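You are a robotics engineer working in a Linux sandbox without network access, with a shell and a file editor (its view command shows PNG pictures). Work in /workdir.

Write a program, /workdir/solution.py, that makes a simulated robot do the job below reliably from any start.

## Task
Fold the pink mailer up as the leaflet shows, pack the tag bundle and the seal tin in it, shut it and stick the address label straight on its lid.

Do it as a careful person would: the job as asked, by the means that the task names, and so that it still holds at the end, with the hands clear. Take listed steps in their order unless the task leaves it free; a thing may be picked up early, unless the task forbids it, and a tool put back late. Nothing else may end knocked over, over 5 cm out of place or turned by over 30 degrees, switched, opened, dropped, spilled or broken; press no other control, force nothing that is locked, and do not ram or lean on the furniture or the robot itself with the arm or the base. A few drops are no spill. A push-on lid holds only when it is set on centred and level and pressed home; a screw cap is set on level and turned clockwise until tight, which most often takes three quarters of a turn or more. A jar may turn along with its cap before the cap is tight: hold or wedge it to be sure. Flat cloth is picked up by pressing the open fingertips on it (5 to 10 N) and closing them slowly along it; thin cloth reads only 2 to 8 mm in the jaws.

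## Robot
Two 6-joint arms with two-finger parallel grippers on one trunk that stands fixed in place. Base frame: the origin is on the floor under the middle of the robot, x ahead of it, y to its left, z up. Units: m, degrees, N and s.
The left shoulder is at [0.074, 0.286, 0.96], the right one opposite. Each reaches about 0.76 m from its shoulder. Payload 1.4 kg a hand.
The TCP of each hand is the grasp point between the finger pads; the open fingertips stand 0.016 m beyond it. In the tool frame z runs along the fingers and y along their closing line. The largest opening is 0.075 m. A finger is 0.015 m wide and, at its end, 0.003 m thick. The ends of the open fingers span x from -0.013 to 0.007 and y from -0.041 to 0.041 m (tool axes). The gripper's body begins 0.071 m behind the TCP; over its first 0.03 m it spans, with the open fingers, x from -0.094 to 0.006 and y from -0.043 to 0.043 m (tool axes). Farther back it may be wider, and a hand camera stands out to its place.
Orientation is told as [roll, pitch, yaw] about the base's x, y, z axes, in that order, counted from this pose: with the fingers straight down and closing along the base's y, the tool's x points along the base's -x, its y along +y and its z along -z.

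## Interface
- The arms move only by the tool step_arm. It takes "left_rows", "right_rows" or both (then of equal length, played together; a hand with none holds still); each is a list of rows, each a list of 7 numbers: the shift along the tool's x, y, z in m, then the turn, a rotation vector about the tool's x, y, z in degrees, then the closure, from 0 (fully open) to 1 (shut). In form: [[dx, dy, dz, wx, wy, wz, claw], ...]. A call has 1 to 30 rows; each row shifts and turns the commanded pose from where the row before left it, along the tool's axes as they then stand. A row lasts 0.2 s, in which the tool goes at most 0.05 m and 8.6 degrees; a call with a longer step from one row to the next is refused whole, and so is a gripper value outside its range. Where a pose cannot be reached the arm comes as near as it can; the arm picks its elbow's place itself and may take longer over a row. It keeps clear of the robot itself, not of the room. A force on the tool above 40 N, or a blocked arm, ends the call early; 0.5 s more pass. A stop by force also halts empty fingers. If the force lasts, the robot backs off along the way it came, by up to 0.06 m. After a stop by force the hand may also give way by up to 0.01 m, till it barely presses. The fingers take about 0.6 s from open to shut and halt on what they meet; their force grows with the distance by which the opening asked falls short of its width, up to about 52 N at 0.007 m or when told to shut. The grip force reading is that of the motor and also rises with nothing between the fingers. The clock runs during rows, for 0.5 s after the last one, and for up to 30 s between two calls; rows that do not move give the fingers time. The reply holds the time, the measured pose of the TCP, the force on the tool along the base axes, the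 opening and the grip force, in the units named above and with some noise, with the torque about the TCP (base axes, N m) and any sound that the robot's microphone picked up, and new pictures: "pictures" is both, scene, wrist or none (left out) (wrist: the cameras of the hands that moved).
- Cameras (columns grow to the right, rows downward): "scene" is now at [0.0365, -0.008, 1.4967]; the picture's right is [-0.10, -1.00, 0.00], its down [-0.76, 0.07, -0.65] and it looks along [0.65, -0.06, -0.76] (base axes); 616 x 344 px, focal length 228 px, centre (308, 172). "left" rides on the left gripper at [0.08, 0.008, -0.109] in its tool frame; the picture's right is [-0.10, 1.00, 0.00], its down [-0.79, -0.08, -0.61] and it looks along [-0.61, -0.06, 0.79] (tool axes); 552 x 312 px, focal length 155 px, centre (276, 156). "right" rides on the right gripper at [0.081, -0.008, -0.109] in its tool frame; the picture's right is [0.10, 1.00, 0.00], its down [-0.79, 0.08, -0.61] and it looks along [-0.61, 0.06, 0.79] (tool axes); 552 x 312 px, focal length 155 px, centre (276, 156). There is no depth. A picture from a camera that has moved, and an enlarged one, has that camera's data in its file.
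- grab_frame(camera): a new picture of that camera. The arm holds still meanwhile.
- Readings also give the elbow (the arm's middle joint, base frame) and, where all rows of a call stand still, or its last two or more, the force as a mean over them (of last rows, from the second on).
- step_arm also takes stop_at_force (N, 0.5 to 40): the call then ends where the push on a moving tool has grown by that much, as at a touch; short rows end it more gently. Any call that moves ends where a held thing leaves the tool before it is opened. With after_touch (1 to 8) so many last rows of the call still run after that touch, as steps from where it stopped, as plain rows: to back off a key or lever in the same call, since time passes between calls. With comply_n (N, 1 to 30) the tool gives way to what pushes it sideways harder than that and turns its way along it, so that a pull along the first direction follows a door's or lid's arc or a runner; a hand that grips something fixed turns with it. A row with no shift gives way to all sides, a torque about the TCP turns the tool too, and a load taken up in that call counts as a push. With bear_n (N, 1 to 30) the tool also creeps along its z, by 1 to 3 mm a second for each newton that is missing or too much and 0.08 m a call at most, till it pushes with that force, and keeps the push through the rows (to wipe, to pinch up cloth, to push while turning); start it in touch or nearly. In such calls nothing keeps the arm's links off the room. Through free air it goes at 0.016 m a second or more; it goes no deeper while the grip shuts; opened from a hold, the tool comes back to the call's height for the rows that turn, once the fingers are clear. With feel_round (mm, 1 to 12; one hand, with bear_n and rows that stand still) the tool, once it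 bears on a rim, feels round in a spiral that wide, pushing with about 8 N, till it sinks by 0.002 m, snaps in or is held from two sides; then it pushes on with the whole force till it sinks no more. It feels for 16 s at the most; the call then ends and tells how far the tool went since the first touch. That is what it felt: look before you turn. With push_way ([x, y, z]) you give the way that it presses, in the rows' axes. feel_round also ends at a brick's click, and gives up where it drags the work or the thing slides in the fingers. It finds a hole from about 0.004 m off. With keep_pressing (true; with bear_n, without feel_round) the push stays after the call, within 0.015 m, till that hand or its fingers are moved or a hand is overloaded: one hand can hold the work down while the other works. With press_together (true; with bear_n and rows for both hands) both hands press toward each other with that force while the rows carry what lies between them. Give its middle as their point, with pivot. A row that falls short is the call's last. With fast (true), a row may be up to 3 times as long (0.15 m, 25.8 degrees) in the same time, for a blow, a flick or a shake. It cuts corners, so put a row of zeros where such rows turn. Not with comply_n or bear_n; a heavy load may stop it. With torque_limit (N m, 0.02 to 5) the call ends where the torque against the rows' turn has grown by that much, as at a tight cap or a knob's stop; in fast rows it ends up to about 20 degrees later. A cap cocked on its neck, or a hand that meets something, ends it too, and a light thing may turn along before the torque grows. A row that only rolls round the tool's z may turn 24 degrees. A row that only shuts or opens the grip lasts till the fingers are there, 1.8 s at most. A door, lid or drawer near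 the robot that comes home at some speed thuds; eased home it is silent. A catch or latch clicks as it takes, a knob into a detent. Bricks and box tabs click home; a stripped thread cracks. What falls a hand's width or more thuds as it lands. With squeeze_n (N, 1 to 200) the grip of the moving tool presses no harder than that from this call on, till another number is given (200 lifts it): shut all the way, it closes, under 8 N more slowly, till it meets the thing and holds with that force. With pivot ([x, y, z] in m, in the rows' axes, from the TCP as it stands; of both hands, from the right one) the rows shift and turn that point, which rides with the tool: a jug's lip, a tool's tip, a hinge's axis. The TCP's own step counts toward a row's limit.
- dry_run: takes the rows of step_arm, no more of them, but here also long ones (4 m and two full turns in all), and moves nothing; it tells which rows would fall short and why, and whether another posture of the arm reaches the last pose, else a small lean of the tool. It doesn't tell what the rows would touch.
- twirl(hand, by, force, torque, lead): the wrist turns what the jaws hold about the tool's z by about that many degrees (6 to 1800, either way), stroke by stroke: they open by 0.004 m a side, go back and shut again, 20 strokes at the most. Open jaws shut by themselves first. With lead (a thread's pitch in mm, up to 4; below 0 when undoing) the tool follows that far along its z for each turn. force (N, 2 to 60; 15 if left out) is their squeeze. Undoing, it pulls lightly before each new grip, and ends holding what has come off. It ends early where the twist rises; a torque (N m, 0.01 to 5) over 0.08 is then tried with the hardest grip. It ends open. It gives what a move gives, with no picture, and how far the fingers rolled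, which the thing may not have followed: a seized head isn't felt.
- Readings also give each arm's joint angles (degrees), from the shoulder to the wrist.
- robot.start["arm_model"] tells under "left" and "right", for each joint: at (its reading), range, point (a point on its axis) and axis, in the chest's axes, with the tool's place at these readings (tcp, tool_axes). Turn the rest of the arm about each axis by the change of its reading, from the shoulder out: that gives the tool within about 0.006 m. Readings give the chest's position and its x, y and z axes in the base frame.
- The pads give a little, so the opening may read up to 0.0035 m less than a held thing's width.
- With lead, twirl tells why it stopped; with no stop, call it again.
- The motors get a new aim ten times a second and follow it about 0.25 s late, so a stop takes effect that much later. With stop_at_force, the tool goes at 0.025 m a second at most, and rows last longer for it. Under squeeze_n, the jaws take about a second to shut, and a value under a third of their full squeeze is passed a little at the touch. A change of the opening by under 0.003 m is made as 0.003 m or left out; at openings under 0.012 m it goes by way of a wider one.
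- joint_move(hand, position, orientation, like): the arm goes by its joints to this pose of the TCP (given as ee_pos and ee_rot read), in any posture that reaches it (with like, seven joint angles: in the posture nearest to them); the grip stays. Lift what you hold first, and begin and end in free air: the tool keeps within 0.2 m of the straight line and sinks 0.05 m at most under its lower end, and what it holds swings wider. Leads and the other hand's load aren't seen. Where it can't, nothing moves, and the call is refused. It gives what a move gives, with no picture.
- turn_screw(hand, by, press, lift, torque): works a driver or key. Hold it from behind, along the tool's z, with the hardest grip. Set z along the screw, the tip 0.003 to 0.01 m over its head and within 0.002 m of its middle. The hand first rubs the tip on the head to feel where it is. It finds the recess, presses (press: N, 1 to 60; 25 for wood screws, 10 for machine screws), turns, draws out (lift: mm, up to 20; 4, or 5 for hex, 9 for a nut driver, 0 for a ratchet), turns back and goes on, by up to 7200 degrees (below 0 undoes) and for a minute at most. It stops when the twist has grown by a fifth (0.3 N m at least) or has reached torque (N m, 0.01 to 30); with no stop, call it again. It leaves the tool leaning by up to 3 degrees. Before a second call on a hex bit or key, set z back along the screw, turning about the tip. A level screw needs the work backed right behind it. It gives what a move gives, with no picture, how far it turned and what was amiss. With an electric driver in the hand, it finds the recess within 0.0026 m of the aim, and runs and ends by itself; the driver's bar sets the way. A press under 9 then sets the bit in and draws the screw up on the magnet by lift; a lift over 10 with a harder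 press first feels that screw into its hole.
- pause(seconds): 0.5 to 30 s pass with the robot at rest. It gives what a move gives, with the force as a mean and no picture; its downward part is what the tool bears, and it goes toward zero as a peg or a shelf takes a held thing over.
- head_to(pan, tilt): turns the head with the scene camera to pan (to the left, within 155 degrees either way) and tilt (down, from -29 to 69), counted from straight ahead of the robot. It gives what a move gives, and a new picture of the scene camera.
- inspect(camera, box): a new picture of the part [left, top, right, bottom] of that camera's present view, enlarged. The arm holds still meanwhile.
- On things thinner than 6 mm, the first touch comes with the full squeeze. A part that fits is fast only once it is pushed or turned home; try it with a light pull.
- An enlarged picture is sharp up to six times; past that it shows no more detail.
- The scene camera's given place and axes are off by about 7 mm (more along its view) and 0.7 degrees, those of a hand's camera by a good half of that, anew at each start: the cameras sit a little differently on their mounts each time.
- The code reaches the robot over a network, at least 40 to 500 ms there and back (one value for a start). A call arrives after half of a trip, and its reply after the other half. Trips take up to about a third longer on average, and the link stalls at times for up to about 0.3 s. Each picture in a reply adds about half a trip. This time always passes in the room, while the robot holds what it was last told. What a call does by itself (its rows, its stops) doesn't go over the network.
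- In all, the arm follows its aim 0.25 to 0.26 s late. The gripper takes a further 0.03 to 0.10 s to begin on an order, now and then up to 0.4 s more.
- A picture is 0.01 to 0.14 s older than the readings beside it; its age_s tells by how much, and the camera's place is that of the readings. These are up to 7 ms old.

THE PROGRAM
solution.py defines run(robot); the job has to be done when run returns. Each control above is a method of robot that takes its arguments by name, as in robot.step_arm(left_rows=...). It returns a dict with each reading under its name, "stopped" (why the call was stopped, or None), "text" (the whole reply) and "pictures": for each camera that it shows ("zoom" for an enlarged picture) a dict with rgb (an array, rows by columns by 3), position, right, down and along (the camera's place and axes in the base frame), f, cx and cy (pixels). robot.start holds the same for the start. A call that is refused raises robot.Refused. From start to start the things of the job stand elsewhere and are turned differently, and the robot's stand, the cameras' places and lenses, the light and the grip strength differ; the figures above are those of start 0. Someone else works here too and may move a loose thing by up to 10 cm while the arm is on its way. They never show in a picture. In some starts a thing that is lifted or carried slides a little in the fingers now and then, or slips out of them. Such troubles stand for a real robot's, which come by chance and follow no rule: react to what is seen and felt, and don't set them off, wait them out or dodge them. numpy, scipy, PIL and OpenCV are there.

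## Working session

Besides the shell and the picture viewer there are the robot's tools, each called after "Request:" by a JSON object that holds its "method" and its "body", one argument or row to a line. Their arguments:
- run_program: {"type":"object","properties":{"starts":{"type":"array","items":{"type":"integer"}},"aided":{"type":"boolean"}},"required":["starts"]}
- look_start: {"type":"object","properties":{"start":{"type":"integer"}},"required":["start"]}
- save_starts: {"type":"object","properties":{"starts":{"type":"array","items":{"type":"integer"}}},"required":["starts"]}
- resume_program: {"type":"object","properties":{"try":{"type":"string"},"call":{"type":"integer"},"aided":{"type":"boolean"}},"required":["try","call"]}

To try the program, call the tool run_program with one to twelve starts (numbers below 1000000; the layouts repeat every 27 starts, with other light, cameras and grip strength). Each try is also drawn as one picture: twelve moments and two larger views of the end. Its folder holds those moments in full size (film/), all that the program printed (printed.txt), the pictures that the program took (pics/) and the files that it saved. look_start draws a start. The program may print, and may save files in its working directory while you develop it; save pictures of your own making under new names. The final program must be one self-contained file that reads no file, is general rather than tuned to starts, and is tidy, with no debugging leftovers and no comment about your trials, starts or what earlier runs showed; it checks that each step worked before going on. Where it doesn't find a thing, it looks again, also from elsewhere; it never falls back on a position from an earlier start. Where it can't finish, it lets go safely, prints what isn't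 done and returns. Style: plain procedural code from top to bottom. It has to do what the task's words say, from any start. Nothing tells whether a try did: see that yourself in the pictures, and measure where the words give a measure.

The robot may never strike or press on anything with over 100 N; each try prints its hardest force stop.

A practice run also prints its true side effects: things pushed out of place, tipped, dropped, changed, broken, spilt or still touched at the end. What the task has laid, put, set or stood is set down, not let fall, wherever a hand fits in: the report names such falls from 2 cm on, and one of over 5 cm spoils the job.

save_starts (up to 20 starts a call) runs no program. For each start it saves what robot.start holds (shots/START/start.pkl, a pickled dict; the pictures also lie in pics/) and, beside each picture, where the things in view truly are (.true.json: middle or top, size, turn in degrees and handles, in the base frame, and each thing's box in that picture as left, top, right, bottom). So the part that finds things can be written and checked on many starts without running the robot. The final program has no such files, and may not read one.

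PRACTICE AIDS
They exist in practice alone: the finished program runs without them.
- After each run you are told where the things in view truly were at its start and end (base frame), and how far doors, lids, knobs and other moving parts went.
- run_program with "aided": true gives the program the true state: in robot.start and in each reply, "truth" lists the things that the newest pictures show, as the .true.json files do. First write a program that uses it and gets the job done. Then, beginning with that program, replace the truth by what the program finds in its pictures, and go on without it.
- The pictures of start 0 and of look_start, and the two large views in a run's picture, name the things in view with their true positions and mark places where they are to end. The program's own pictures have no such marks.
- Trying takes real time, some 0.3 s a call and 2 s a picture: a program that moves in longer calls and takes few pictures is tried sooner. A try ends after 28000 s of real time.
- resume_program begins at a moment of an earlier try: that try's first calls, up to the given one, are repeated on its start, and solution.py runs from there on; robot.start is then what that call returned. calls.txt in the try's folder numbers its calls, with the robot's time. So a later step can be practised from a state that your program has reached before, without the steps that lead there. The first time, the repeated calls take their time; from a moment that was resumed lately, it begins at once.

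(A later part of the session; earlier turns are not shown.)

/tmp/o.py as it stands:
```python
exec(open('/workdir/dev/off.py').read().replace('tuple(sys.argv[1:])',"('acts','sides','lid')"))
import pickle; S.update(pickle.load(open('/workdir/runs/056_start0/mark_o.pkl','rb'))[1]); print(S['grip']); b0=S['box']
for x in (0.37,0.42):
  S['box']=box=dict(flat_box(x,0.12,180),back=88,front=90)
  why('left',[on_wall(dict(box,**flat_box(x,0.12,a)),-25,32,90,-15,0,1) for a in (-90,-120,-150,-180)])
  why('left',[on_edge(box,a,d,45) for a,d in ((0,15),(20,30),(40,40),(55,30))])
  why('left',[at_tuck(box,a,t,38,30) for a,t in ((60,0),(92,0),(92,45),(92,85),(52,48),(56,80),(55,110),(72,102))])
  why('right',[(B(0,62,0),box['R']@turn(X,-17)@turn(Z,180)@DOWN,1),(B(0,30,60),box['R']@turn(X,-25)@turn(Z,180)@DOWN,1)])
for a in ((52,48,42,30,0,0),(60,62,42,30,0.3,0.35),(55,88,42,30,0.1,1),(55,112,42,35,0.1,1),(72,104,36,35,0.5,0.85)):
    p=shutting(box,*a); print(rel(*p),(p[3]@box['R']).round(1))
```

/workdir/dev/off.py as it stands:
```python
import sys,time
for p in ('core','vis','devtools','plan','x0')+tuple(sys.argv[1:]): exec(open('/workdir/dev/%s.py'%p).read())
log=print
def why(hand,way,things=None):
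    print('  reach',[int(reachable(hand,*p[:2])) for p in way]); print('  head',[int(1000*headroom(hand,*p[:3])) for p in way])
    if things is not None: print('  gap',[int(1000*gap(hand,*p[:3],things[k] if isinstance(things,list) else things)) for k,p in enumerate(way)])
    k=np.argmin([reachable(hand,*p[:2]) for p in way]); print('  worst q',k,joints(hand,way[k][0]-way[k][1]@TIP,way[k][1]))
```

```bash
cd /workdir; cat src/j_pack.py src/k_shut.py; cat dev/b.py; cat dev/v.sh
```

```text
#= Packing
# Each of the goods: its width and length, the height of what is seen of it, and its x in the mailer.
GOODS={'tag bundle':(0.042,0.076,0.009,-33),'seal tin':(0.05,0.05,0.017,31)}
def is_inside(point): return (np.abs((point-S['box']['p'])@S['box']['R'])[:2]<[0.075,0.05]).all()
def ground(point):
    """The height of the board, the mailer's base or the desk at a place."""
    x,y,_=(point-S['label']['p'])@S['label']['R']
    return BOARD_TOP if abs(x)<0.088 and abs(y+0.045)<0.165 else DESK+CARD*is_inside(point)
def sight(name,cam,centre,half):
    """Find one of the goods in a picture, from which the label is blacked out."""
    rgb=np.array(cam['rgb']); corners=placed(S['label'],block((-33,33),(-45,45),[0])); looks='packed '+name if is_inside(centre) and 'tag' in name else name
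    if ((corners-cam['p'])@cam['R'][:,2]).min()>0.03: cv2.fillConvexPoly(rgb,cv2.convexHull(project(cam,corners).astype('i4')),0)
    for reach in (half,0.02):
        thing=locate(looks,dict(cam,rgb=rgb),np.r_[centre[:2],ground(centre)+GOODS[name][2]],reach); centre=thing['p']
    log_sight(name,cam,thing)
    return dict(thing,p=np.r_[centre[:2],ground(centre)])
def note_label(cam,half):
    label=locate('label',cam,S['label']['p'],half); log_sight('address label',cam,label)
    if label['score']>1: place_feeder(label)
    return label['score']>1
def overlook(wanted):
    """Look down on the board from the right hand, until the wanted thing has been seen."""
    note_label(snapshot(S['label']['p'],0.16),0.11); board=placed(S['label'],np.array([0,-0.06,-0.05]))
    for stance in viewpoints('right',board,3,14):
        travel('right',stance,0.04); cam=seen_by('right'); seen={'label':note_label(cam,0.03)}
        for name in GOODS:
            if name in S['packed']: continue
            thing=sight(name,cam,board,0.2); seen[name]=thing['score']>0.6
            if seen[name]: S['goods'][name]=thing
        if seen['label'] and seen[wanted]: return True
def seek(name):
    if overlook(name): return
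    park(); thing=S['goods'][name]=sight(name,snapshot(),np.array([0.48,-0.1,DESK]),0.3)
    if thing['score']<0.6: raise RuntimeError('cannot find the '+name)
def goods_balls(name,thing):
    outline=np.pad(LOOKS[name][1][0][2],((0,0),(0,1)))
    return thinned(thick(placed(thing,np.linspace(outline,np.roll(outline,1,0),7).reshape(-1,3))+0.012*Z,0.003))
def besides(name): return np.concatenate([goods_balls(*good) for good in S['goods'].items() if good[0]!=name]+[raised(card(S['box'])),S['room']])
def graspings(hand,name,thing,claw,shift):
    """Stances that take a thing by its width, this far along its length, and what they cost."""
    oblong=LOOKS[name][0]>1; yaws=[a+b for a in (0,180) for b in range(-16,17,8)] if oblong else range(0,360,15)
    choices=np.array([(yaw,slope,lean) for yaw in yaws for slope in (-10,-5,0,5,10) for lean in np.arange(-52.5,53,7.5)])
    axes=thing['R']@Rotation.from_euler('ZXY',choices,degrees=True).as_matrix()@DOWN; along=thing['R'][:,0]*np.sign(np.cos(np.radians(choices[:,:1])))
    tips=thing['p']+shift*along+0.003*axes[:,:,2]*[1,1,0]+(0.0015-(fingertips(claw)@axes[:,2].T).min(0))[:,None]*Z
    cost=(choices[:,1]/6)**2+(choices[:,2]/60)**2+oblong*(wrapped(choices[:,0],180)/15)**2+shortfall(-axes[:,2]@unit([-0.5,0,0.87]),0.7)
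    fine=reachable(hand,tips,axes)>1; tips,axes,cost=tips[fine],axes[fine],cost[fine]; things=thinned(besides(name)); things=things[np.linalg.norm(things[:,:3]-thing['p'],axis=1)<0.35]
    if fine.any(): cost+=np.max([trouble(hand,tips+up*Z,axes,claw,things,0.013) for up in (0,0.03,0.08)],0)
    return tips,axes,cost
def plan_packing(name,places):
    """For the thing at each of these places: the hand and stances that pack it, nearly level."""
    width,length,_,x=GOODS[name]; box=S['box']; options=[[] for _ in places]; claw=closure(width+0.016); goal=dict(p=spot(box,'base',x,-2,0.75),R=box['R']@turn(Z,90))
    for hand,shift in [(hand,shift) for hand in HANDS for shift in ((-0.016,0,0.016) if length>width else (0,))]:
        ends=graspings(hand,name,goal,closure(width+0.007),shift)
        for thing,found in zip(places,options):
            picks=graspings(hand,name,thing,claw,shift); slant=cdist(picks[1][:,2],ends[1][:,2]); cost=2*picks[2][:,None]+ends[2]+(slant*length/0.01)**2+abs(shift)*60
            if not cost.size: continue
            i,j=np.unravel_index(cost.argmin(),cost.shape); placing=ends[0][j]+slant[i,j]*(length/2+abs(shift))*Z,ends[1][j]
            found.append((cost[i,j],(hand,(picks[0][i],picks[1][i],claw),grip_at(box,'base',placing))))
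    return [cheapest(found) for found in options]
def plan_slide(name):
    """The hand and stances that drag the thing by its top to where it is easier to take."""
    thing=S['goods'][name]; things=thinned(besides(name)); low=things[things[:,2]<BOARD_TOP+0.03]; places=[]; options=[]; label=S['label']; x,y,_=(thing['p']-label['p'])@label['R']
    for across,along in [(side*across,along) for side in (-1,1) for across,along in ((0.06,0),(0.06,-0.03),(0.135,0),(0.135,0.05),(0.135,0.1))]:
        end=placed(label,np.array([across,y+along,0])); end[2]=ground(end); corner=placed(label,np.array([across,min(y,y+along),0]))*[1,1,0]+thing['p']*Z
        path=np.r_[np.linspace(thing['p'],corner,4),np.linspace(corner,end,3)[1:]]; swept=np.concatenate([goods_balls(name,dict(thing,p=p)) for p in path[1:]])
        if cdist(swept[:,:3],low[:,:3]).min()>0.018 and inside_edge(end)>0.07: places.append(dict(thing,p=end,path=path))
    axes=STANCES[STANCES[:,2,2]<-0.55]; lowest=(CORNERS@axes[:,2].T).min(0)[:,None]*Z
    for place,(later,_) in zip(places,plan_packing(name,places)):
        for hand in HANDS:
            tips=place['path'][:,None]+0.017*Z-lowest; fine=(reachable(hand,tips,axes)>1).all(0)
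            if not fine.any(): continue
            cost=np.max([trouble(hand,row[fine],axes[fine],1,things,0.016) for row in (*tips,tips[0]+0.04*Z)],0)+1+axes[fine,2,2]; k=cost.argmin()
            options.append((2*cost[k]+later+30*np.linalg.norm(place['p']-thing['p']),(hand,[(tip,axes[fine][k],1) for tip in tips[:,fine][:,k]])))
    return cheapest(options)
def lifted_by(stance,height,claw=None): return stance[0]+height*Z,stance[1],claw or stance[2]
def hover_over(hand,name,stance):
    """Bring the hand over a thing; how far that lies from where it was taken to be, if near."""
    park(OTHER[hand]); travel(hand,lifted_by(stance,0.055)); settle(hand,2); cam=seen_by(hand)
    before=S['goods'][name]; thing=sight(name,cam,before['p'],0.12); off=thing['p']-before['p']
    if thing['score']<0.5: raise RuntimeError('lost sight of the '+name)
    S['goods'][name]=thing
    if np.linalg.norm(off)<0.015 and abs(wrapped(heading(thing['R'])-heading(before['R']),180))<10: return off
def slide(name,hand,way):
    park(OTHER[hand]); hold(hand,way[0],4,0.012); follow(hand,[(*stance,-4*Z) for stance in way[1:]+way[-1:]*3],4); log_lag(hand,'slide'); log_peek()
    go(hand,[lifted_by(way[-1],height) for height in (0.005,0.06)])
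def check_load(hand,name):
    log('load',name,opening(hand))
    if not -0.012<opening(hand)-GOODS[name][0]<0.008: raise RuntimeError('the %s is not in the jaws'%name)
def pack(name):
    seek(name)
    for _ in range(5):
        plan=plan_packing(name,[S['goods'][name]])[0]; other=plan_slide(name) if plan[0]>13 else (np.inf,None); log('direct %.1f slide %.1f'%(plan[0],other[0]))
        if other[0]+3<plan[0]: slide(name,*affordable(other,'slide the '+name,60)); seek(name); continue
        hand,(tip,R,claw),placing=affordable(plan,'pack the '+name,40); off=hover_over(hand,name,(tip,R,claw))
        if off is not None: break
    else: raise RuntimeError('the %s could not be lined up'%name)
    picking=(tip+R[:,1]*(off@R[:,1])*[1,1,0],R,claw); ajar=closure(GOODS[name][0]+0.007)
    go(hand,lifted_by(picking,0.025)); settle(hand); go(hand,picking,step=0.008,hold=1); log_lag(hand,'pick')
    S[hand]['load']=picking; go(hand,(None,None,1),hold=8,squeeze_n=25); check_load(hand,name); log_peek()
    go(hand,lifted_by(picking,0.08,1),step=0.015); check_load(hand,name); look()
    placing=gripping(S['box'],placing); travel(hand,lifted_by(placing,0.09),0.05); go(hand,lifted_by(placing,0.07)); settle(hand,2); check_load(hand,name)
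    go(hand,[placing,(*placing,-2*Z)],step=0.01,hold=1); log_lag(hand,'place'); go(hand,(None,None,ajar),hold=3); S[hand]['load']=None
    go(hand,lifted_by(placing,0.08,ajar),step=0.015,squeeze_n=200)
def is_packed(name):
    box=S['box']; thing=sight(name,snapshot(box['p'],0.12),box['p'],0.06)
    if thing['score']>0.55 and is_inside(thing['p']): S['goods'][name]=thing; S['packed'].add(name)
    return name in S['packed']
def pack_up():
    for name in GOODS: step(name[:3],insist,'pack the '+name,lambda:is_packed(name),pack,name)
#= Shutting the lid
def fold_wing(hand):
    box=S['box']; s=-SIDE[hand]; name=hand+' wing'; other=OTHER[hand]; spots=[(name,s*116,165),(name,s*112,155)]; top=152+8*(box[name]>60)
    things=np.r_[taken_by(hand,plan_fold(hand,box,name,spots,top)[1]),raised(card(box,branch('lid')))]
    grip=affordable(cheapest([plan_grip(other,[-s*20,-s*35],[box],things,(0,15,25,35)),plan_side_grip(other,[box],things)]),'hold the mailer')
    plan=affordable(plan_fold(hand,box,name,spots,top,sweep(other,[gripping(box,grip)])),'fold the '+name)
    grip_wall(other,grip); carry(other,[box],14); enter(hand,plan); bend(hand,plan); S['box'][name]=92; park(hand); release(other)
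def lies_near(goal): return np.linalg.norm(S['box']['p']-goal['p'])<0.02 and abs(wrapped(heading(S['box']['R'])-heading(goal['R'])))<8
def shift_to(goal):
    """Take the open mailer by its front wall as far toward the goal as one grip allows."""
    box=S['box']; goal=dict(box,p=goal['p'],R=goal['R']); options=[]
    for share in (1,0.6,0.35):
        states=[on_the_way(box,goal,part) for part in np.linspace(0,share,5)]
        for hand in HANDS:
            cost,grip=plan_grip(hand,[-25,25],states,S['room'],(-15,0,15)); options.append((cost+(1-share)*8,(hand,grip,states)))
    hand,grip,states=affordable(cheapest(options),'move the mailer'); grip_wall(hand,grip)
    carry(hand,[dict(state,p=state['p']+0.004*Z) for state in states]+states[-1:]); release(hand)
def across(box,lean):
    """Tool axes that close across the lid's creases, leaning toward the front by this angle."""
    return box['R']@turn(X,lean)@turn(Z,180)@DOWN
def on_edge(box,lid,tuck,depth,lean,side):
    """The flank of a finger against the tuck flap's free edge, depth mm from the fingertip."""
    R=across(box,lean)
    return spot(dict(box,lid=lid,tuck=tuck),'tuck',0,277.3)+R@[2,side*(3+0.3*depth),depth]/1000,R,1
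def on_tuck(box,lid,tuck,lean,force):
    """The fingertips pushing on the tuck flap's outer face."""
    state=dict(box,lid=lid,tuck=tuck); R=across(box,lean); normal=frames(state)['tuck'][0][:,2]
    return spot(state,'tuck',0,258)-normal*((normal@R@CORNERS.T).max()+CARD/2),R,1,force*normal
def lowering(box):
    """The left hand's way that takes the lid down from where it stands."""
    way=[on_edge(box,lid,box['tuck'],depth,45,-1) for lid,depth in ((0,15),(10,25),(20,32),(40,40),(55,35)) if lid>box['lid']-10]
    return way+[on_tuck(box,65,box['tuck'],35,0),on_tuck(box,78,0,30,1),on_tuck(box,92,0,30,1)]
def crease_lid():
    """Push the lid down, hold it there, and bend the tuck flap over the front wall."""
    box=S['box']; way=lowering(box); hover('left',way[0],0.02); go('left',way,step=0.008,hold=2); log_lag('left','lid'); log_peek()
    if lag('left')[2]<-0.02: go('left',[stance[:3] for stance in way[::-1]]); raise RuntimeError('the lid met something')
    box.update(lid=92,tuck=0); hold('right',(spot(box,'base',0,15,60),across(box,-25),1),12)
    go('left',[on_tuck(box,92,tuck,30,4) for tuck in (5,25,45,65,88)],step=0.008,hold=2); lean_in('left'); wait(5); log_peek()
    go('left',[on_tuck(box,92,tuck,30,0) for tuck in (65,45,25)]); back_off('left',0.09); back_off('right',0.08); box.update(lid=55,tuck=31)
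def stop_behind():
    """Set the right hand down behind the back wall, so that the mailer cannot slide or tip."""
    box=S['box']; R=across(box,-17); near,far=(spot(box,'base',0,y,1) for y in (60,70))
    hover('right',(far,R,1)); go('right',[(far,R,1),(near,R,1)]+[(near,R,1,-force*Z) for force in (3,6,10)],step=0.005)
def curling(box):
    stations=((60,50,-20),(58,75,-10),(52,105,10),(45,135,28)); first=on_edge(box,box['lid'],box['tuck'],15,np.interp(box['tuck'],[31,75],[-25,-10]),1)
    return [first]+[(*on_edge(box,lid,tuck,15,lean,1),box['R']@[0,3,-0.6]) for lid,tuck,lean in stations if tuck>box['tuck']+10]
def curl_tuck():
    """Push the tuck flap's edge toward the lid's hinge, until its crease is well set."""
    box=S['box']; way=curling(box); tip,R,_=way[0]; ahead=box['R'][:,1]
    travel('left',(tip-0.018*ahead+0.01*Z,R,1)); go('left',(tip-0.006*ahead,R,1)); settle('left'); stop_behind()
    go('left',way[1:],step=0.008,hold=2); log_lag('left','curl'); log_peek(); wait(5)
    go('left',[on_edge(box,55,tuck,15,15,1) for tuck in (100,65,50)]); back_off('left'); back_off('right',0.08); box.update(lid=55,tuck=70)
def tuck_point(lid,tuck,along): return 56*direction(0)+[0,58.5]+109.6*direction(lid+90)+along*direction(lid+tuck+90)+direction(lid+tuck)
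def astride(box,lid,lower,push):
    """Open jaws with one fingertip on the lid and the other at this (y, z) in mm."""
    upper=[56,58.5]+78*direction(lid+90)+direction(lid); span=upper-lower
    return spot(box,'base',0,*(upper+lower)/2),across(box,np.degrees(np.arctan2(span[1],span[0]))),closure(np.linalg.norm(span)/1000),box['R']@[0,*push]
def tucking(box):
    """One finger keeps the tuck flap bent while the other takes the lid down and presses it home."""
    way=[astride(box,box['lid']-7,tuck_point(box['lid'],box['tuck']-5,30),(0,0))]
    way+=[astride(box,lid,tuck_point(lid,tuck,along),push) for lid,tuck,along,push in ((56,115,32,(2,-0.5)),(64,113,32,(2,-1)),(72,107,28,(1.5,-1)))]
    return way+[astride(box,lid,np.array([-70,z]),(0,-force)) for lid,z,force in ((74,63,1),(82,48,2),(90,38,4),(90,38,10))]
def tuck_in():
    box=S['box']; way=tucking(box); travel('left',drawn_back(way[0],0.04)); go('left',way[0]); settle('left'); stop_behind()
    for stance in way[1:]: go('left',stance,step=0.006,hold=1); log_peek()
    back_off('left',0.07); back_off('right',0.08); S['maybe']=[dict(box)]; box.update(lid=90,tuck=89)
def shut_up():
    for hand in HANDS: step('w'+hand,insist,'fold the %s wing'%hand,bent(hand+' wing',84),fold_wing,hand,moved=[hand+' wing'])
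    goal=station(0.39,0.13,176)
    step('turn',insist,'turn the mailer',lambda:lies_near(goal),shift_to,goal)
    step('lid',insist,'crease the lid',bent('tuck',18),crease_lid,moved=['lid','tuck'])
    step('curl',insist,'bend the tuck flap',bent('tuck',58),curl_tuck,moved=['lid','tuck'])
    step('shut',insist,'tuck the lid in',bent('lid',83),tuck_in,moved=['lid','tuck'])
import sys,base64,pickle,glob,zlib,numpy as np
src=''.join(open(p).read() for p in sorted(glob.glob('/workdir/src/*.py')))+open('/workdir/dev/hooks.py').read()
for a in sys.argv[1:]:
    if a.endswith('.pkl'):
        n,tag,st=pickle.load(open(a,'rb')); print('resume at call',n); st['head']={k:st['head'][k] for k in ('p','R','f','centre')}
        st['packed']=set(st['packed']); st.setdefault('goods',{})
        for h in ('left','right'): st[h].pop('lens',0); st[h].setdefault('load',None)
        src+='BLOB=%r\n'%base64.b64encode(zlib.compress(pickle.dumps((n,tag,st))))
    elif a.endswith('.py'): src+=open(a).read()
    else: k,v=a.split('='); src+='DEV[%r]=%r\n'%(k,int(v) if v.isdigit() else v)
open('/workdir/solution.py','w').write(src); compile(src,'solution.py','exec')
#!/bin/bash
# usage: v.sh [cols scale pattern]
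d=${D:-$(ls -dt /workdir/runs/*/ | head -1)}; echo $d; [ -z "$Q" ] && cat $d/log.txt | cut -c1-${C:-230}; tail -5 $d/printed.txt
rm -f /tmp/m.png; python3 /workdir/dev/mont.py ${1:-3} ${2:-0.8} $(ls $d/v*${3}*.jpg)
```

```bash
cd /workdir; ls dev; cat dev/o.py; cat dev/hooks.py 2>/dev/null; cat dev/ed.py
```

```text
acts.py
acts_old.py
acts_old2.py
b.py
bench.py
build.py
cal1.py
cal2.py
cal3.py
core.py
devtools.py
e1.py
e10.py
e11.py
e12.py
e13.py
e14.py
e15.py
e16.py
e17.py
e18.py
e19.py
e2.py
e20.py
e21.py
e22.py
e23.py
e24.py
e25.py
e26.py
e27.py
e28.py
e29.py
e3.py
e30.py
e31.py
e32.py
e33.py
e34.py
e35.py
e36.py
e37.py
e38.py
e39.py
e4.py
e40.py
e41.py
e42.py
e43.py
e44.py
e45.py
e46.py
e47.py
e48.py
e5.py
e6.py
e7.py
e8.py
e9.py
ears.py
ed.py
hooks.py
lab0.py
lib0.py
lid.py
mont.py
o.py
off.py
plan.py
plan_old.py
sides.py
topdown.py
v.sh
vis.py
vis0.py
x0.py
import sys,time,pickle,glob,json,os
from PIL import Image
for p in sorted(glob.glob('/workdir/src/*.py')): exec(compile(open(p).read(),p,'exec'))
np.set_printoptions(precision=3,suppress=True,linewidth=190)
log=print
def mark(*a): pass
def draw(box,cam,k=1):
    im=cv2.resize(np.ascontiguousarray(cam['rgb']),None,fx=k,fy=k,interpolation=cv2.INTER_CUBIC)
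    for u in visible_borders(box,cam)[1]: cv2.circle(im,tuple(np.round((u+0.5)*k-0.5).astype(int)),1,(0,255,0),-1)
    return im
def sheet(ims,cols,path='/tmp/m.png',scale=1):
    ims=list(ims); ims+=[ims[0]*0]*(-len(ims)%cols); im=np.vstack([np.hstack(ims[k:k+cols]) for k in range(0,len(ims),cols)]); Image.fromarray(cv2.resize(im,None,fx=scale,fy=scale,interpolation=cv2.INTER_AREA)).save(path)
def why(hand,way,things=None):
    print('  reach',[int(reachable(hand,*p[:2])) for p in way]); print('  head',[int(1000*headroom(hand,*p[:3])) for p in way])
    if things is not None: print('  gap',[int(1000*gap(hand,*p[:3],things[k] if isinstance(things,list) else things)) for k,p in enumerate(way)])
    k=np.argmin([reachable(hand,*p[:2]) for p in way]); print('  worst q',k,joints(hand,way[k][0]-way[k][1]@TIP,way[k][1]))
def log_if(*a): pass
def restore(f):
    n,tag,st=pickle.load(open(f,'rb')); S.update(st)
def rel(p,R,*_): return '(%d,%d,%d l%d,%d x%d,%d,%d)'%(*((p-S['box']['p'])@S['box']['R']*1000),*(-R[:,2]@S['box']['R']*10)[:2].round(),*(R[:,0]@S['box']['R']*10).round())
import pickle,base64,time,os,traceback,sys
from PIL import Image
np.set_printoptions(precision=3,suppress=True,linewidth=190)
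DEV=dict(n=0,pic=0,skip=None,stop=None,truth=[],t=time.time())
def log(*a):
    with open('log.txt','a') as f: print('[%d]'%DEV['n'],*a,file=f)
def log_if(c,*a):
    if c: log(*a)
class Counted:
    def __init__(s,robot): s._r=robot; s.start=robot.start; s.Refused=robot.Refused
    def __getattr__(s,name):
        def call(**kw):
            r=getattr(s._r,name)(**kw); DEV['n']+=1
            if isinstance(r,dict):
                if 'truth' in r and r.get('pictures'): DEV['truth']=r['truth']
                for l in r['text'].split('\n'):
                    if 'heard' in l: log('  SOUND',l)
                open('raw.txt','a').write('[%d] %s %s\n'%(DEV['n'],name,[l[:150] for l in r['text'].split('\n') if not re.match('(left|right|chest|head|t:)',l)]))
                if r.get('stopped'): log('  stopped:',r['stopped'][:90])
            return r
        return call
SHORT={n:''.join(w[0] for w in n.split()).upper() if ' ' in n else n for n in CREASES}; SHORT.update({'left wing':'LG','right wing':'RG'})
TN={'front':'front wall','back':'back wall','lid':'lid','tuck':'tuck flap'}
for w in HANDS: TN.update({w+' front ear':w+' front ear',w+' back ear':w+' back ear',w+' wall':w+' outer wall',w+' rim':w+' wall top',w+' lining':w+' inner wall',w+' wing':w+' lid wing'})
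def true_parts(): return {t['name'].replace('pink mailer ',''):t for t in DEV['truth']}
def true_text(box=None):
    T=true_parts(); s=''
    if 'pink mailer' in T: m=T['pink mailer']; s+='T(%d %d %d %d t%d) '%(*[round(1000*v) for v in m['centre']],m['yaw'],m['tilt'])
    for n in CREASES:
        t=T[TN[n]]['now'] if TN[n] in T else None; e=box[n] if box else None
        if (n in S['locked'] and box) or max(abs(t or 0),abs(e or 0))<3: continue
        s+=' %s %s'%(SHORT[n],'?' if t is None else '%.0f'%t)+('' if e is None or (t is not None and abs(e-t)<3.5) else '/%.0f'%e)
    return s
def save(im,tag):
    DEV['pic']+=1; Image.fromarray(np.ascontiguousarray(im)).save('v%03d_%03d_%s.jpg'%(DEV['n'],DEV['pic'],tag),quality=88)
def light(cam): return {k:cam[k] for k in ('p','R','f','centre','rgb','robot') if k in cam}
def log_picture(cam,tag,box=None):
    im=np.array(cam['rgb'])
    if box:
        for u in visible_borders(box,cam)[1][::2]: cv2.circle(im,tuple(np.round(u).astype(int)),1,(0,255,0),-1)
    save(im,tag)
    if tag!='look': log('   ',tag,true_text())
def log_look(cam,guesses,ranges,tilt,quality):
    b=S['box']; log('  look (%d %d %d t%d) %.2f'%(*(b['p'][:2]*1000).round(),round(heading(b['R'])),round(tilt_of(b)),quality['share']),true_text(b)); log_picture(cam,'look',b)
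    pickle.dump(dict(cam=light(cam),guesses=guesses,ranges=ranges,tilt=tilt,locked=set(S['locked']),truth=DEV['truth'],box=b),open('look%03d.pkl'%DEV['n'],'wb'))
def log_peek(tag='peek'):
    if DEV.get('peek',1): log_picture(snapshot(S['box']['p']+0.05*Z,0.15),tag)
def log_lag(hand,tag): log('    %s %s lag'%(tag,hand),(lag(hand)@S['box']['R']*1000).round().astype(int),'push %.1f'%np.linalg.norm(S[hand]['push']))
def log_survey(cam):
    T=true_parts(); L=S['label']; t=T.get('address label'); log('survey label',L['p'][:2],round(heading(L['R'])),'%.2f'%L['score'],t and (t['centre'][:2],t['yaw']),'edge',S['edge'][0][1].round(3),S['edge'][1].round(3))
    if S['left']['flaws'] is not USUAL_FLAWS:
        im=np.array(cam['rgb']); z=snapshot(placed(L,np.array([0,-0.08,-0.04])),0.16); pickle.dump(dict(cam=light(cam),zoom=light(z),truth=DEV['truth'],box=S['box'],label=L),open('survey.pkl','wb'))
        for u in project(cam,S['room'][:,:3]): cv2.circle(im,tuple(np.round(u).astype(int)),1,(255,0,0),-1)
        cv2.line(im,*[tuple(project(cam,S['edge'][0]*S['edge'][1]+np.cross(Z,S['edge'][0])*y+Z*DESK).astype(int)) for y in (-0.3,0.4)],(0,255,255)); save(im,'room')
def log_sight(name,cam,thing):
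    t=true_parts().get(name); log('  sight',name,(thing['p']*1000).round(),round(heading(thing['R'])),'%.2f'%thing['score'],t and ((np.array(t['centre'])*1000).round(),t['yaw'],t['tilt']))
    im=np.array(cam['rgb'])
    for u in project(cam,goods_balls(name,thing)[:,:3]-0.012*Z) if name in GOODS else project(cam,placed(thing,block((-30,0,30),(-42.5,0,42.5),[0]))): cv2.circle(im,tuple(np.round(np.clip(u,-999,9999)).astype(int)),1,(255,0,0),-1)
    save(im,'sight'); pickle.dump(dict(cam=light(cam),name=name,thing=thing,truth=DEV['truth'],label=S['label'],box=S['box']),open('sight%03d.pkl'%DEV['n'],'wb'))
def log_flaws(views,before,flaws,count):
    log('flaws',count,flaws['left'][10:13]*1000,flaws['right'][10:13]*1000); pickle.dump(dict(views=[dict(v,cam=light(v['cam'])) for v in views],box=before),open('views.pkl','wb'))
def step(tag,action,*a,**k):
    if DEV['skip']:
        if DEV['skip']!=tag: return
        DEV['skip']=None
    st={k:v for k,v in S.items() if k not in('robot','reply')}; st['reply']={k:v for k,v in S['reply'].items() if k not in ('pictures','truth')}
    pickle.dump((DEV['n'],tag,st),open('mark_%s.pkl'%tag,'wb')); log('#### %s  t=%.0f real=%.0f'%(tag,S['reply'].get('t',0),time.time()-DEV['t']))
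    if DEV['stop']==tag: raise KeyboardInterrupt
    action(*a,**k)
def run(robot):
    robot=Counted(robot)
    if 'BLOB' in globals():
        import zlib
        DEV['n'],DEV['skip'],st=pickle.loads(zlib.decompress(base64.b64decode(BLOB))); S.update(st,robot=robot); S['head']['rgb']=np.zeros((344,616,3),'u1')
    else: begin(robot)
    try: globals().get('experiment',dev_job)(); log('FINISHED real=%.0f'%(time.time()-DEV['t']))
    except KeyboardInterrupt: log('HALT')
    except Exception: log('FAILED',traceback.format_exc()[-(90 if 'could not' in traceback.format_exc()[-90:] else 700):])
def dev_job():
    for f in ('fold_up','pack_up','shut_up','label_it'):
        if f in globals(): globals()[f]()
_insist=insist
def insist(what,done,action,*a,**k):
    if DEV.get('once',1) and 'slide' not in what and 'turn' not in what: k['tries']=DEV.get('once',1)
    _insist(what,done,action,*a,**k)
def sub(f,a,b):
    p='/workdir/src/'+f; s=open(p).read(); assert s.count(a)==1,(f,a[:50],s.count(a)); open(p,'w').write(s.replace(a,b))
def redef(f,name,text):
    import re
    p='/workdir/src/'+f; s=open(p).read(); m=re.search(r'^def %s\(.*?(?=^\S|\Z)'%name,s,re.S|re.M); assert m,name
    open(p,'w').write(s[:m.start()]+text.lstrip('\n')+s[m.end():])
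```

```bash
cd /workdir; cat dev/lid.py; cat runs/078_start0/log.txt | tail -22 | cut -c1-200; ls runs/078_start0; cat dev/e4[6-8].py
```

```text
def wing(hand,top=150,go=True):
    box=S['box']; s=-SIDE[hand]; name='wing'+'LR'[s>0]
    c,plan=plan_fold(hand,name,[(name,s*x,y) for x,y in ((116,165),(112,155))],top,things=around(hand)); told(name,c,plan)
    if go: enter(hand,plan); bend(hand,plan); box[name]=set_by(top); park(hand)
def at_tuck(box,lid,tuck,r,lean,push=(0,0),roll=180):
    state=dict(box,lid=lid,tuck=tuck); R=box['R']@turn(X,lean)@turn(Z,roll)@DOWN; n=frames(state)['tuck'][0][:,2]
    return spot(state,'tuck',0,223.4+r)-n*((n@R@TIPS.T).max()+CARD/2),R,1,box['R']@[0,*push]
def on_edge(box,lid,d,lean,roll=180):
    R=box['R']@turn(X,lean)@turn(Z,roll)@DOWN; under=-np.sign(R[2,1])
    return spot(dict(box,lid=lid,tuck=0),'tuck',0,277.3)+R@[0.002,-under*(0.003+0.3*d/1000),d/1000],R,1
def shutting(box,lid,tuck,r,lean,lid_share,tuck_share):
    a,t=np.radians([lid+90-box['back'] if 0 else lid,tuck]); normal=0.147*tuck_share/r*1000; along=(normal*(r/1000+0.11*np.cos(t))-0.156*lid_share)/(0.11*np.sin(t))
    return at_tuck(box,lid,tuck,r,lean,normal*np.array([-np.cos(a+t),-np.sin(a+t)])+along*np.array([np.sin(a+t),-np.cos(a+t)]))
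def end_push(box,lid,tuck,d,lean,lid_share,tuck_share):
    R=box['R']@turn(X,lean)@turn(Z,180)@DOWN; under=np.sign(R[:,1]@box['R'][:,1]) if lid+tuck>80 else -np.sign(R[2,1])
    return spot(dict(box,lid=lid,tuck=tuck),'tuck',0,277.3)+R@[0.002,-under*(0.003+0.3*d/1000),d/1000],R,1,shutting(box,lid,tuck,54,0,lid_share,tuck_share)[3]
def astride(box,lid,lower,push=(0,0),r=78):
    a=np.radians(lid); upper=np.array([56-r*np.sin(a)+np.cos(a),58.5+r*np.cos(a)+np.sin(a)]); span=upper-lower
    return spot(box,'base',0,*(upper+lower)/2),box['R']@turn(X,np.degrees(np.arctan2(span[1],span[0])))@turn(Z,180)@DOWN,float(np.clip(1-np.linalg.norm(span)/75,0,1)),box['R']@[0,*push]
def tuck_point(lid,tuck,r):
    a,t=np.radians([lid,lid+tuck]); return np.array([56-109.6*np.sin(a)-r*np.sin(t)+np.cos(t),58.5+109.6*np.cos(a)+r*np.cos(t)+np.sin(t)])
[416] pack the seal tin cost 6.6
[421]   sight seal tin [ 419. -420.  776.] 0 1.85 (array([ 412., -421.,  767.]), -18.0, 0)
[424]     pick right lag [-2  0  0] push 0.0
[425] load seal tin 0.0488
[426]     peek T(380 144 751 -91 t0)  LW 90 LR 91 LL 90 LG 9
[427] load seal tin 0.0488
[428]   look (383 148 -90 t0) 0.80 T(380 144 751 -91 t0)  LG 9
[433] load seal tin 0.0488
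[434]     place right lag [3 1 2] push 2.0
[439]   look (384 148 -90 t0) 0.79 T(381 144 751 -91 t0)  LG 9
[440]   sight seal tin [385. 111. 768.] 0 1.54 (array([380., 105., 760.]), 88.0, 0)
[440] #### wleft  t=940 real=145
[440] == fold the left wing
[440] hold the mailer cost 0.4
[440] fold the left wing cost 0.2
[445] grip right front [ 0.02  -0.088  0.   ] opening 0.0015
[451]     bend left lag [  2 -11  -7] push 2.8
[452]     peek T(382 143 754 -92 t3)  front 91 lid 22 RFE 90 RBE 90 RW 90 RR 88 RL 92 LR 91 LL 90 LG 27
[459]   look (383 148 -90 t0) 0.75 T(380 144 751 -91 t0)  lid 7/11 LG 13
[459] FAILED          ^^^^^^^^^^^^^^^^^^^^^^^^^^^^^^^^^^^^^
RuntimeError: could not fold the left wing

calls.txt
film
film.png
log.txt
look428.pkl
look439.pkl
look459.pkl
mark_sea.pkl
mark_wleft.pkl
pics
printed.txt
raw.txt
sight412.pkl
sight413.pkl
sight416.pkl
sight421.pkl
sight440.pkl
solution.py
v412_001_sight.jpg
v413_002_sight.jpg
v416_003_sight.jpg
v416_004_sight.jpg
v421_005_sight.jpg
v426_006_peek.jpg
v428_007_look.jpg
v439_008_look.jpg
v440_009_sight.jpg
v452_010_peek.jpg
v459_011_look.jpg
def lab(tag,P,w=40):
    zoom_at(np.array(P),w,tag); log([(t['name'],t.get('centre'),t.get('yaw'),t.get('tilt'),t.get('foot_top_z')) for t in DEV['truth'] if 'label' in t['name']])
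def view(pan,tilt):
    r=S['robot'].head_to(pan=pan,tilt=tilt); S['scene']=camera(r['pictures']['scene'])
def run(robot):
    robot=Counted(robot); restore(robot,BLOB); box=S['box']
    view(25,35); zoom_at(np.array((0.775,0.345,0.80)),26,'leaf')
    view(-15,58)
    F=turn(Z,-18); L=np.array([0.464,-0.262,0.834]); R=F@turn(Z,-40)@turn(X,75)@DOWN; tip=L+F@[-0.012,-0.033,0]
    travel('right',tip-0.04*R[:,2],R,0.6); settle('right'); peek('right','pre',120); move(right=(tip,R,0.6)); settle('right'); peek('right','in',120); lab('in',L); mark('v')
    move(hold=4,right=(tip,R,1)); peek('right','shut',120); lab('shut',L); show('right')
    for z in (0.01,0.025,0.05,0.09):
        move(step=0.005,right=(tip+z*Z,R,1)); lab('up',L+z*Z/2); show('right')
    peek('right','held',160); mark('w')
def run(robot):
    robot=Counted(robot); restore(robot,BLOB); box=S['box']
    view(12,60); tip,R=S['right']['goal']; G=turn(Z,22); C=B(20,0,58); off=G@(tip-[0.465,-0.265,0.916])*[1,1,0]; R=G@R; tip=C+off
    move(by_joints=True,right=(tip+0.07*Z,R,1)); settle('right'); lab('over',C,50)
    for z in (0.035,0.02,0.004):
        move(step=0.005,right=(tip+z*Z,R,1)); lab('down',C,50); show('right')
    mark('x')
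    move(hold=3,right=(tip+0.007*Z,R,0.9)); lab('open',C,50)
    for k in (1,2,4):
        move(step=0.005,right=(tip+0.007*Z-0.012*k*R[:,2],R,0.9)); lab('out',C,50)
    park(); lab('free',C,50); mark('y')
def run(robot):
    robot=Counted(robot); restore(robot,BLOB); box=S['box']; C=B(20,0,58); tip,R=S['right']['goal']
    Q=box['R']@turn(X,25)@turn(Z,180)@DOWN; hold('left',B(20,-15,58),Q,1,10); lab('pressed',C,50)
    move(hold=3,right=(tip+0.005*Z,R,0.88)); lab('open',C,50)
    for k in (1,2,3):
        move(step=0.005,right=(tip+(0.005+0.002*k)*Z-0.008*k*R[:,2],R,0.88)); lab('out',C,50); show('right')
    move(right=(tip+0.06*Z-0.03*R[:,2],R,0.88)); park('right'); lab('free',C,50); mark('y')
    for x,y in ((20,30),(42,34),(-2,34),(-2,-34),(42,-34)):
        back_off('left',0.02); hold('left',B(x,y,58),Q,1,8); lab('p',C,50)
    back_off('left'); park(); lab('end',C,50); log(DEV['truth'])
```

```bash
cd /workdir; for r in 056 057 058 059 060 061; do ls -d runs/${r}*; grep -i -A8 'wing' runs/${r}*/log.txt | cut -c1-170 | head -24; done
```

```text
runs/056_start0
[235]    T crease 382 144 751 -91 t0 | front 90 fearL 90 bearL 90 outerL 90 topL 103 innerL 27 wingL 78 bearR 90 outerR 90 topR 87 innerR 93
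[236]   STOP stopped in row 5 (left hand): the held thing left the tool; the commanded pose is now the measured one []
[238]    T deep 383 144 751 -91 t0 | front 90 back 87 fearL 90 bearL 90 outerL 90 topL 103 innerL 55 bearR 90 outerR 90 topR 87 innerR 93
[238]  left tip [-73.6  -6.6  12.3] err [-1.1 -1.6 -5.3] F [-3.7 -2.8  1.4] gap 0.0278 q [-18.  20.  43.   7.  10. -17.]
[240]    T shut 384 143 751 -92 t0 | front 90 back 87 fearL 90 bearL 90 outerL 90 topL 86 innerL 95 bearR 90 outerR 90 topR 87 innerR 93
[240]  left tip [-81.6  -4.   10.9] err [2.1 1.  1.7] F [ 0.7 -0.7  8.3] gap 0.007 q [-16.  20.  43.   6.   9. -16.]
[244]    T locked 384 143 751 -92 t0 | front 90 back 87 lid -1 fearL 90 outerL 90 topL 86 innerL 93 bearR 90 outerR 90 topR 87 innerR 93
[244] MARK m 244
[249]    T n 386 148 751 -91 t0 | front 90 lid -1 tuck -1 fearL 90 bearL 90 outerL 90 topL 86 innerL 93 wingL 92
[249] MARK n 249
[249] grip 0.25 (-25, np.int64(-15), 0)
[254] wingR 0.40 L38 [4, 1, 0, 0, 0, 0, 0, 0, 0, 0] [0.5, 0.3, 0.3, 0.3, 0.3, 0.3, 0.3, 0.3, 0.3, 0.7] (116,73,108 l9,-2 x1,-9) (85,25,111 l9,-2 x2,-7) (47,40,110 l9,-2 x
[258]   lean in 2.8 + 0.0 N
[260]    T top 383 148 751 -91 t0 | front 90 lid -7 tuck -1 fearL 90 bearL 90 outerL 90 topL 86 innerL 93 bearR 90 topR 87 wingR 160
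[263]    T wing 383 148 751 -91 t0 | front 90 back 88 fearL 90 bearL 90 outerL 90 topL 86 innerL 93 wingL 92 outerR 90 topR 87 innerR 93
[263] MARK o 263
runs/057_start0
[249]    T a 384 143 751 -92 t0 | front 90 back 85 lid -4 fearL 90 bearL 90 outerL 90 topL 86 innerL 93 wingL 69 bearR 90 outerR 90 topR 87 innerR 93
[249]  left tip [-82.3 -11.1   8. ] err [ 1.1  0.9 -1. ] F [1.5 1.9 0. ] gap 0.0141 q [-10.  15.  58. -17.  -2. -14.]
[250]   SOUND ['heard: click, click']
[251]    T b 384 144 751 -92 t0 | front 90 back 85 lid -5 fearL 90 bearL 89 outerL 90 topL 88 innerL 91 wingL 69 bearR 90 outerR 90 topR 87 innerR 93
[251]  left tip [-82.2 -11.9   7.4] err [ 1.2  0.1 -2.1] F [ 3.7 -0.6  5.7] gap 0.01 q [-10.  15.  58. -17.  -2. -13.]
[253]    T c 384 144 751 -92 t0 | front 90 back 85 lid -8 fearL 90 bearL 90 outerL 90 topL 90 innerL 91 wingL 82 bearR 90 outerR 90 topR 87 innerR 93
[253]  left tip [-85.1 -12.1   7. ] err [-1.7 -0.1 -3.1] F [-3.  -2.4  1.2] gap 0.0063 q [-17.  16.  56. -14.  10. -15.]
[255]    T d 385 143 751 -92 t0 | front 90 back 85 lid -9 fearL 90 bearL 90 outerL 90 topL 90 innerL 91 wingL 86 outerR 90 topR 87 innerR 93 wingR 1
[255]  left tip [-84.5 -11.1   7.9] err [-1.1  0.9 -2.5] F [-12.   -4.1   6.8] gap 0.007 q [-19.  17.  55. -11.  14. -17.]
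[257]    T e 385 143 751 -92 t0 | front 89 back 86 lid -8 fearL 90 bearL 90 outerL 90 topL 90 innerL 91 wingL 89 bearR 90 outerR 90 topR 87 innerR 93
[264]    T F5 385 143 751 -92 t0 | front 89 lid 4 fearL 90 bearL 89 outerL 90 topL 88 innerL 91 wingL 93 bearR 90 outerR 90 topR 87 innerR 93
[264]  left tip [-78.5 -13.7  65.4] err [2.5 1.3 6.4] F [ 0.7 -7.4 16.5] gap 0.0 q [ -8.   6.  47.  10.  -7. -12.]
[266]    T F12 393 143 751 -93 t0 | front 88 back 84 lid 22 fearL 90 bearL 90 outerL 90 topL 88 innerL 91 wingL 94 bearR 89 outerR 90 topR 87 innerR 92
[266]  left tip [-78.6 -36.7  49.3] err [  2.4 -21.7  -9.7] F [ 2.1 -3.5 13.7] gap 0.0 q [ -9.   8.  49.  11.  -8. -12.]
[268]    T F20 393 143 751 -93 t0 | front 88 back 84 lid 22 fearL 90 bearL 90 outerL 90 topL 88 innerL 91 wingL 94 bearR 89 outerR 90 topR 87 innerR 92
[268]  left tip [-78.6 -36.7  49.3] err [  2.4 -21.7  -9.7] F [ 0.9 -3.6 13.9] gap 0.0 q [ -9.   8.  49.  11.  -8. -12.]
[270]    T off 393 143 752 -93 t1 | front 88 back 89 lid 8 fearL 90 bearL 90 outerL 90 topL 88 innerL 91 wingL 92 outerR 90 topR 87 innerR 92
runs/058_start0
[283]    T p 384 130 751 180 t0 | front 90 lid -1 tuck -1 fearL 90 topL 86 innerL 93 wingL 92 bearR 90 outerR 90 topR 87 innerR 93 wingR 94
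[283] MARK p 283
[287]    T lid20 385 130 751 180 t0 | front 90 back 89 lid 7 tuck 2 outerL 90 topL 86 innerL 93 wingL 92 bearR 90 outerR 90 topR 87 innerR 93 wingR 94
[289]    T lid65 385 130 757 180 t6 | front 90 back 91 lid 52 tuck 25 outerL 90 topL 86 innerL 93 wingL 92 bearR 90 outerR 90 topR 87 innerR 93 wingR 94
[291]    T lid90 385 132 764 180 t14 | front 90 back 91 lid 84 tuck 23 outerL 90 topL 86 innerL 93 wingL 92 bearR 90 outerR 90 topR 87 innerR 93 wingR 94
[291] MARK q 291
[299]   lean in 4.0 + 4.0 N
[301]    T tuck 383 129 751 179 t0 | front 91 back 91 lid 87 tuck 57 outerL 90 topL 87 innerL 93 wingL 92 bearR 90 outerR 90 topR 87 innerR 93 wingR 94
[307]    T r 380 135 751 -178 t0 | front 91 lid 55 tuck 31 outerL 90 topL 87 innerL 93 wingL 92 bearR 90 outerR 90 topR 87 innerR 93 wingR 94
[307] MARK r 307
runs/059_start0
[317]    T e0 381 130 752 -179 t1 | front 91 back 91 lid 61 tuck 49 outerL 90 topL 87 bearR 90 outerR 90 topR 87 innerR 93 wingR 94
[317]  left tip [  0.3 -91.   80.5] err [-1.7 10.8 -2.1] F [ 1.3 -0.2  2. ] gap 0.0 q [-19.  32.   7.  58.  17. -25.]
[319]    T e1 381 130 752 -178 t1 | front 91 back 91 lid 61 tuck 70 outerL 90 wingL 92 bearR 90 outerR 90 topR 87 innerR 93 wingR 94
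[319]  left tip [  1.  -77.7  63.5] err [-1.   8.7 -2.2] F [-3.1  0.4 -1.1] gap 0.0 q [-17.  31.  11.  51.   8. -22.]
[321]    T e2 381 130 752 -179 t1 | front 91 back 91 lid 55 tuck 104 topL 87 wingL 92 bearR 90 outerR 90 topR 87 innerR 93 wingR 94
[321]  left tip [  0.6 -48.6  57.6] err [-1.4  7.6 -2. ] F [-5.1 -0.5  0.3] gap 0.0 q [-12.  28.  16.  42. -11. -17.]
[323]    T e3 381 130 752 -178 t1 | front 91 back 91 lid 48 tuck 133 topL 87 wingL 92 bearR 90 outerR 90 topR 87 innerR 93 wingR 94
[323]  left tip [  1.9 -15.8  64.3] err [-0.1  5.3 -0.3] F [ 0.9 -0.3  1.4] gap 0.0 q [ -9.  28.  20.  35. -28. -15.]
[327]    T rest 380 130 751 -178 t0 | front 91 back 91 lid 55 tuck 78 outerL 90 topL 87 bearR 90 outerR 90 topR 87 innerR 93 wingR 94
[327] MARK s 327
[330]    T f0 381 130 752 -178 t1 | front 91 back 91 lid 50 tuck 118 innerL 93 wingL 92 bearR 90 outerR 90 topR 87 innerR 93 wingR 94
[330]  left tip [  1.2 -40.5  83.8] err [ 1.2  5.5 -1.9] F [-0.9 -2.   1.2] gap 0.0 q [ -4.  27.  20.  39. -36.  -9.]
[332]    T f1 381 130 751 -178 t0 | front 91 back 91 lid 52 tuck 111 topL 87 wingL 92 bearR 90 outerR 90 topR 87 innerR 93 wingR 94
[332]  left tip [  0.6 -47.7  67.8] err [0.6 5.7 1.1] F [-0.6  0.8  1.3] gap 0.0 q [ -2.  29.  21.  36. -36.  -7.]
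[334]    T f2 381 130 751 -178 t0 | front 91 back 91 lid 54 tuck 104 topL 87 wingL 92 bearR 90 outerR 90 topR 87 innerR 93 wingR 94
[334]  left tip [  0.8 -49.8  54.4] err [0.8 5.6 0.7] F [-0.5 -0.2  1.5] gap 0.0 q [ -2.  31.  22.  34. -36.  -7.]
[337]    T in 381 130 751 -178 t0 | front 91 back 91 lid 54 tuck 78 outerL 90 topL 87 bearR 90 outerR 90 topR 87 innerR 93 wingR 94
[337] MARK t 337
[340]    T shut 381 136 751 -178 t0 | front 91 back 91 lid 88 tuck 50 topL 87 innerL 93 wingL 92 bearR 90 topR 87 innerR 93 wingR 94
[345]    T u 389 185 751 179 t0 | front 91 lid 56 tuck 63 wingL 92 bearR 90 outerR 90 topR 87 innerR 93 wingR 94
[345] MARK u 345
[347]    T later 389 185 751 179 t0 | front 91 lid 56 tuck 63 wingL 92 bearR 90 outerR 90 topR 87 innerR 93 wingR 94
runs/060_start0
[332]    T f0 380 130 752 -178 t1 | front 91 back 91 lid 63 tuck 116 outerL 90 innerL 93 outerR 90 topR 87 wingR 94
[332]  left tip [  2.6 -23.7  93.7] err [ 2.6  0.8 -1.9] F [-3.8 -0.5  0.8] gap 0.0363 q [-11.  25.  15.  44. -23. -17.]
[334]    T f1 380 130 752 -178 t1 | front 91 back 91 lid 70 tuck 117 outerL 90 topL 87 innerL 93 outerR 90 topR 87 wingR 94
[334]  left tip [  2.5 -27.9  82.2] err [ 2.5  1.5 -1.9] F [-0.2 -1.4  2. ] gap 0.0363 q [ -7.  26.  19.  38. -31. -14.]
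[336]    T f2 380 130 752 -178 t1 | front 91 back 91 lid 76 tuck 106 outerL 90 topL 87 innerL 93 outerR 90 topR 87 wingR 94
[336]  left tip [  2.1 -34.3  71.4] err [ 2.1 -0.5 -2.5] F [-0.7 -0.3  2. ] gap 0.0363 q [ -6.  27.  20.  37. -30. -12.]
[338]    T f3 381 130 751 -178 t0 | front 91 back 91 lid 75 tuck 102 outerL 90 topL 87 innerL 93 outerR 90 topR 87 wingR 94
[338]  left tip [  1.2 -43.9  68.3] err [ 1.2 -0.5 -3.7] F [-1.5  0.1 -1.6] gap 0.0525 q [-10.  27.  17.  41. -20. -15.]
[340]    T f4 381 132 751 -178 t0 | front 90 back 91 lid 82 tuck 97 outerL 90 topL 87 innerL 93 outerR 90 topR 87 wingR 94
[340]  left tip [  1.5 -44.8  55.9] err [ 1.5  0.8 -3.3] F [-0.6  0.8  2.9] gap 0.0525 q [ -7.  29.  20.  37. -24. -13.]
[342]    T f5 380 135 751 -178 t0 | front 89 back 91 lid 91 tuck 89 outerL 90 topL 87 innerL 93 outerR 90 topR 87 wingR 94
[342]  left tip [  1.5 -48.9  44.6] err [ 1.5 -2.9 -4.1] F [-2.4 -0.   4.6] gap 0.0525 q [ -7.  30.  21.  35. -23. -13.]
[344]    T f6 380 135 751 -178 t0 | front 89 back 91 lid 91 tuck 89 outerL 90 topL 87 innerL 93 outerR 90 topR 87 wingR 94
[344]  left tip [  1.4 -50.4  43.2] err [ 1.4 -4.4 -5.6] F [-1.2  0.2 10.4] gap 0.0525 q [ -8.  30.  21.  35. -23. -13.]
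[346]    T off 380 134 751 -178 t0 | front 89 back 91 lid 91 tuck 89 outerL 90 topL 87 innerL 93 outerR 90 topR 87 wingR 94
[348]    T off2 380 134 751 -178 t0 | front 89 back 91 lid 91 tuck 89 outerL 90 topL 87 innerL 93 outerR 90 topR 87 wingR 94
[351]    T u 380 134 751 -178 t0 | front 89 lid 91 tuck 89 outerL 90 topL 87 innerL 93 outerR 90 topR 87 wingR 94
[351] MARK u 351
[353]    T later 380 134 751 -178 t0 | front 89 lid 91 tuck 89 outerL 90 topL 87 innerL 93 outerR 90 topR 87 wingR 94
runs/061_start0
[353]    T z 380 134 751 -178 t0 | front 89 lid 91 tuck 89 topL 87 innerL 93 bearR 90 outerR 90 topR 87 innerR 93 wingR 94
[356]    T z 380 134 751 -178 t0 | front 89 lid 91 tuck 89 topL 87 innerL 93 bearR 90 outerR 90 topR 87 innerR 93 wingR 94
[357]    T z 380 134 751 -178 t0 | front 89 lid 91 tuck 89 topL 87 innerL 93 bearR 90 outerR 90 topR 87 innerR 93 wingR 94
[357] [{'name': 'tag bundle', 'centre': [0.436, -0.348, 0.768], 'size': [0.076, 0.042, 0.017], 'yaw': -18.0, 'tilt': 0, 'foot_top_z': [0.759, 0.776]}, {'name': 'seal tin'
[357] -28.998817901374593 (array([ -32.4363,   56.7423,   -7.0659,   95.0527,   72.4992, -145.9988]), np.float64(0.3555424177820372))
[357] -24.353343047446856 (array([ -30.2522,   58.3733,   -4.6353,   86.5394,   74.2334, -141.3533]), np.float64(0.31558442718492674))
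[359]    T a 380 134 751 -178 t0 | front 89 lid 91 tuck 89 topL 87 outerR 90 topR 87 innerR 93 wingR 94
[360]    T a 380 134 751 -178 t0 | front 89 lid 91 tuck 89 outerR 90 topR 87 innerR 93 wingR 94
[362]    T b 380 134 751 -178 t0 | front 89 lid 91 tuck 89 topL 87 outerR 90 topR 87 innerR 93 wingR 94
[363]    T b 380 134 751 -178 t0 | front 89 lid 91 tuck 89 topL 87 outerR 90 topR 87 innerR 93 wingR 94
```

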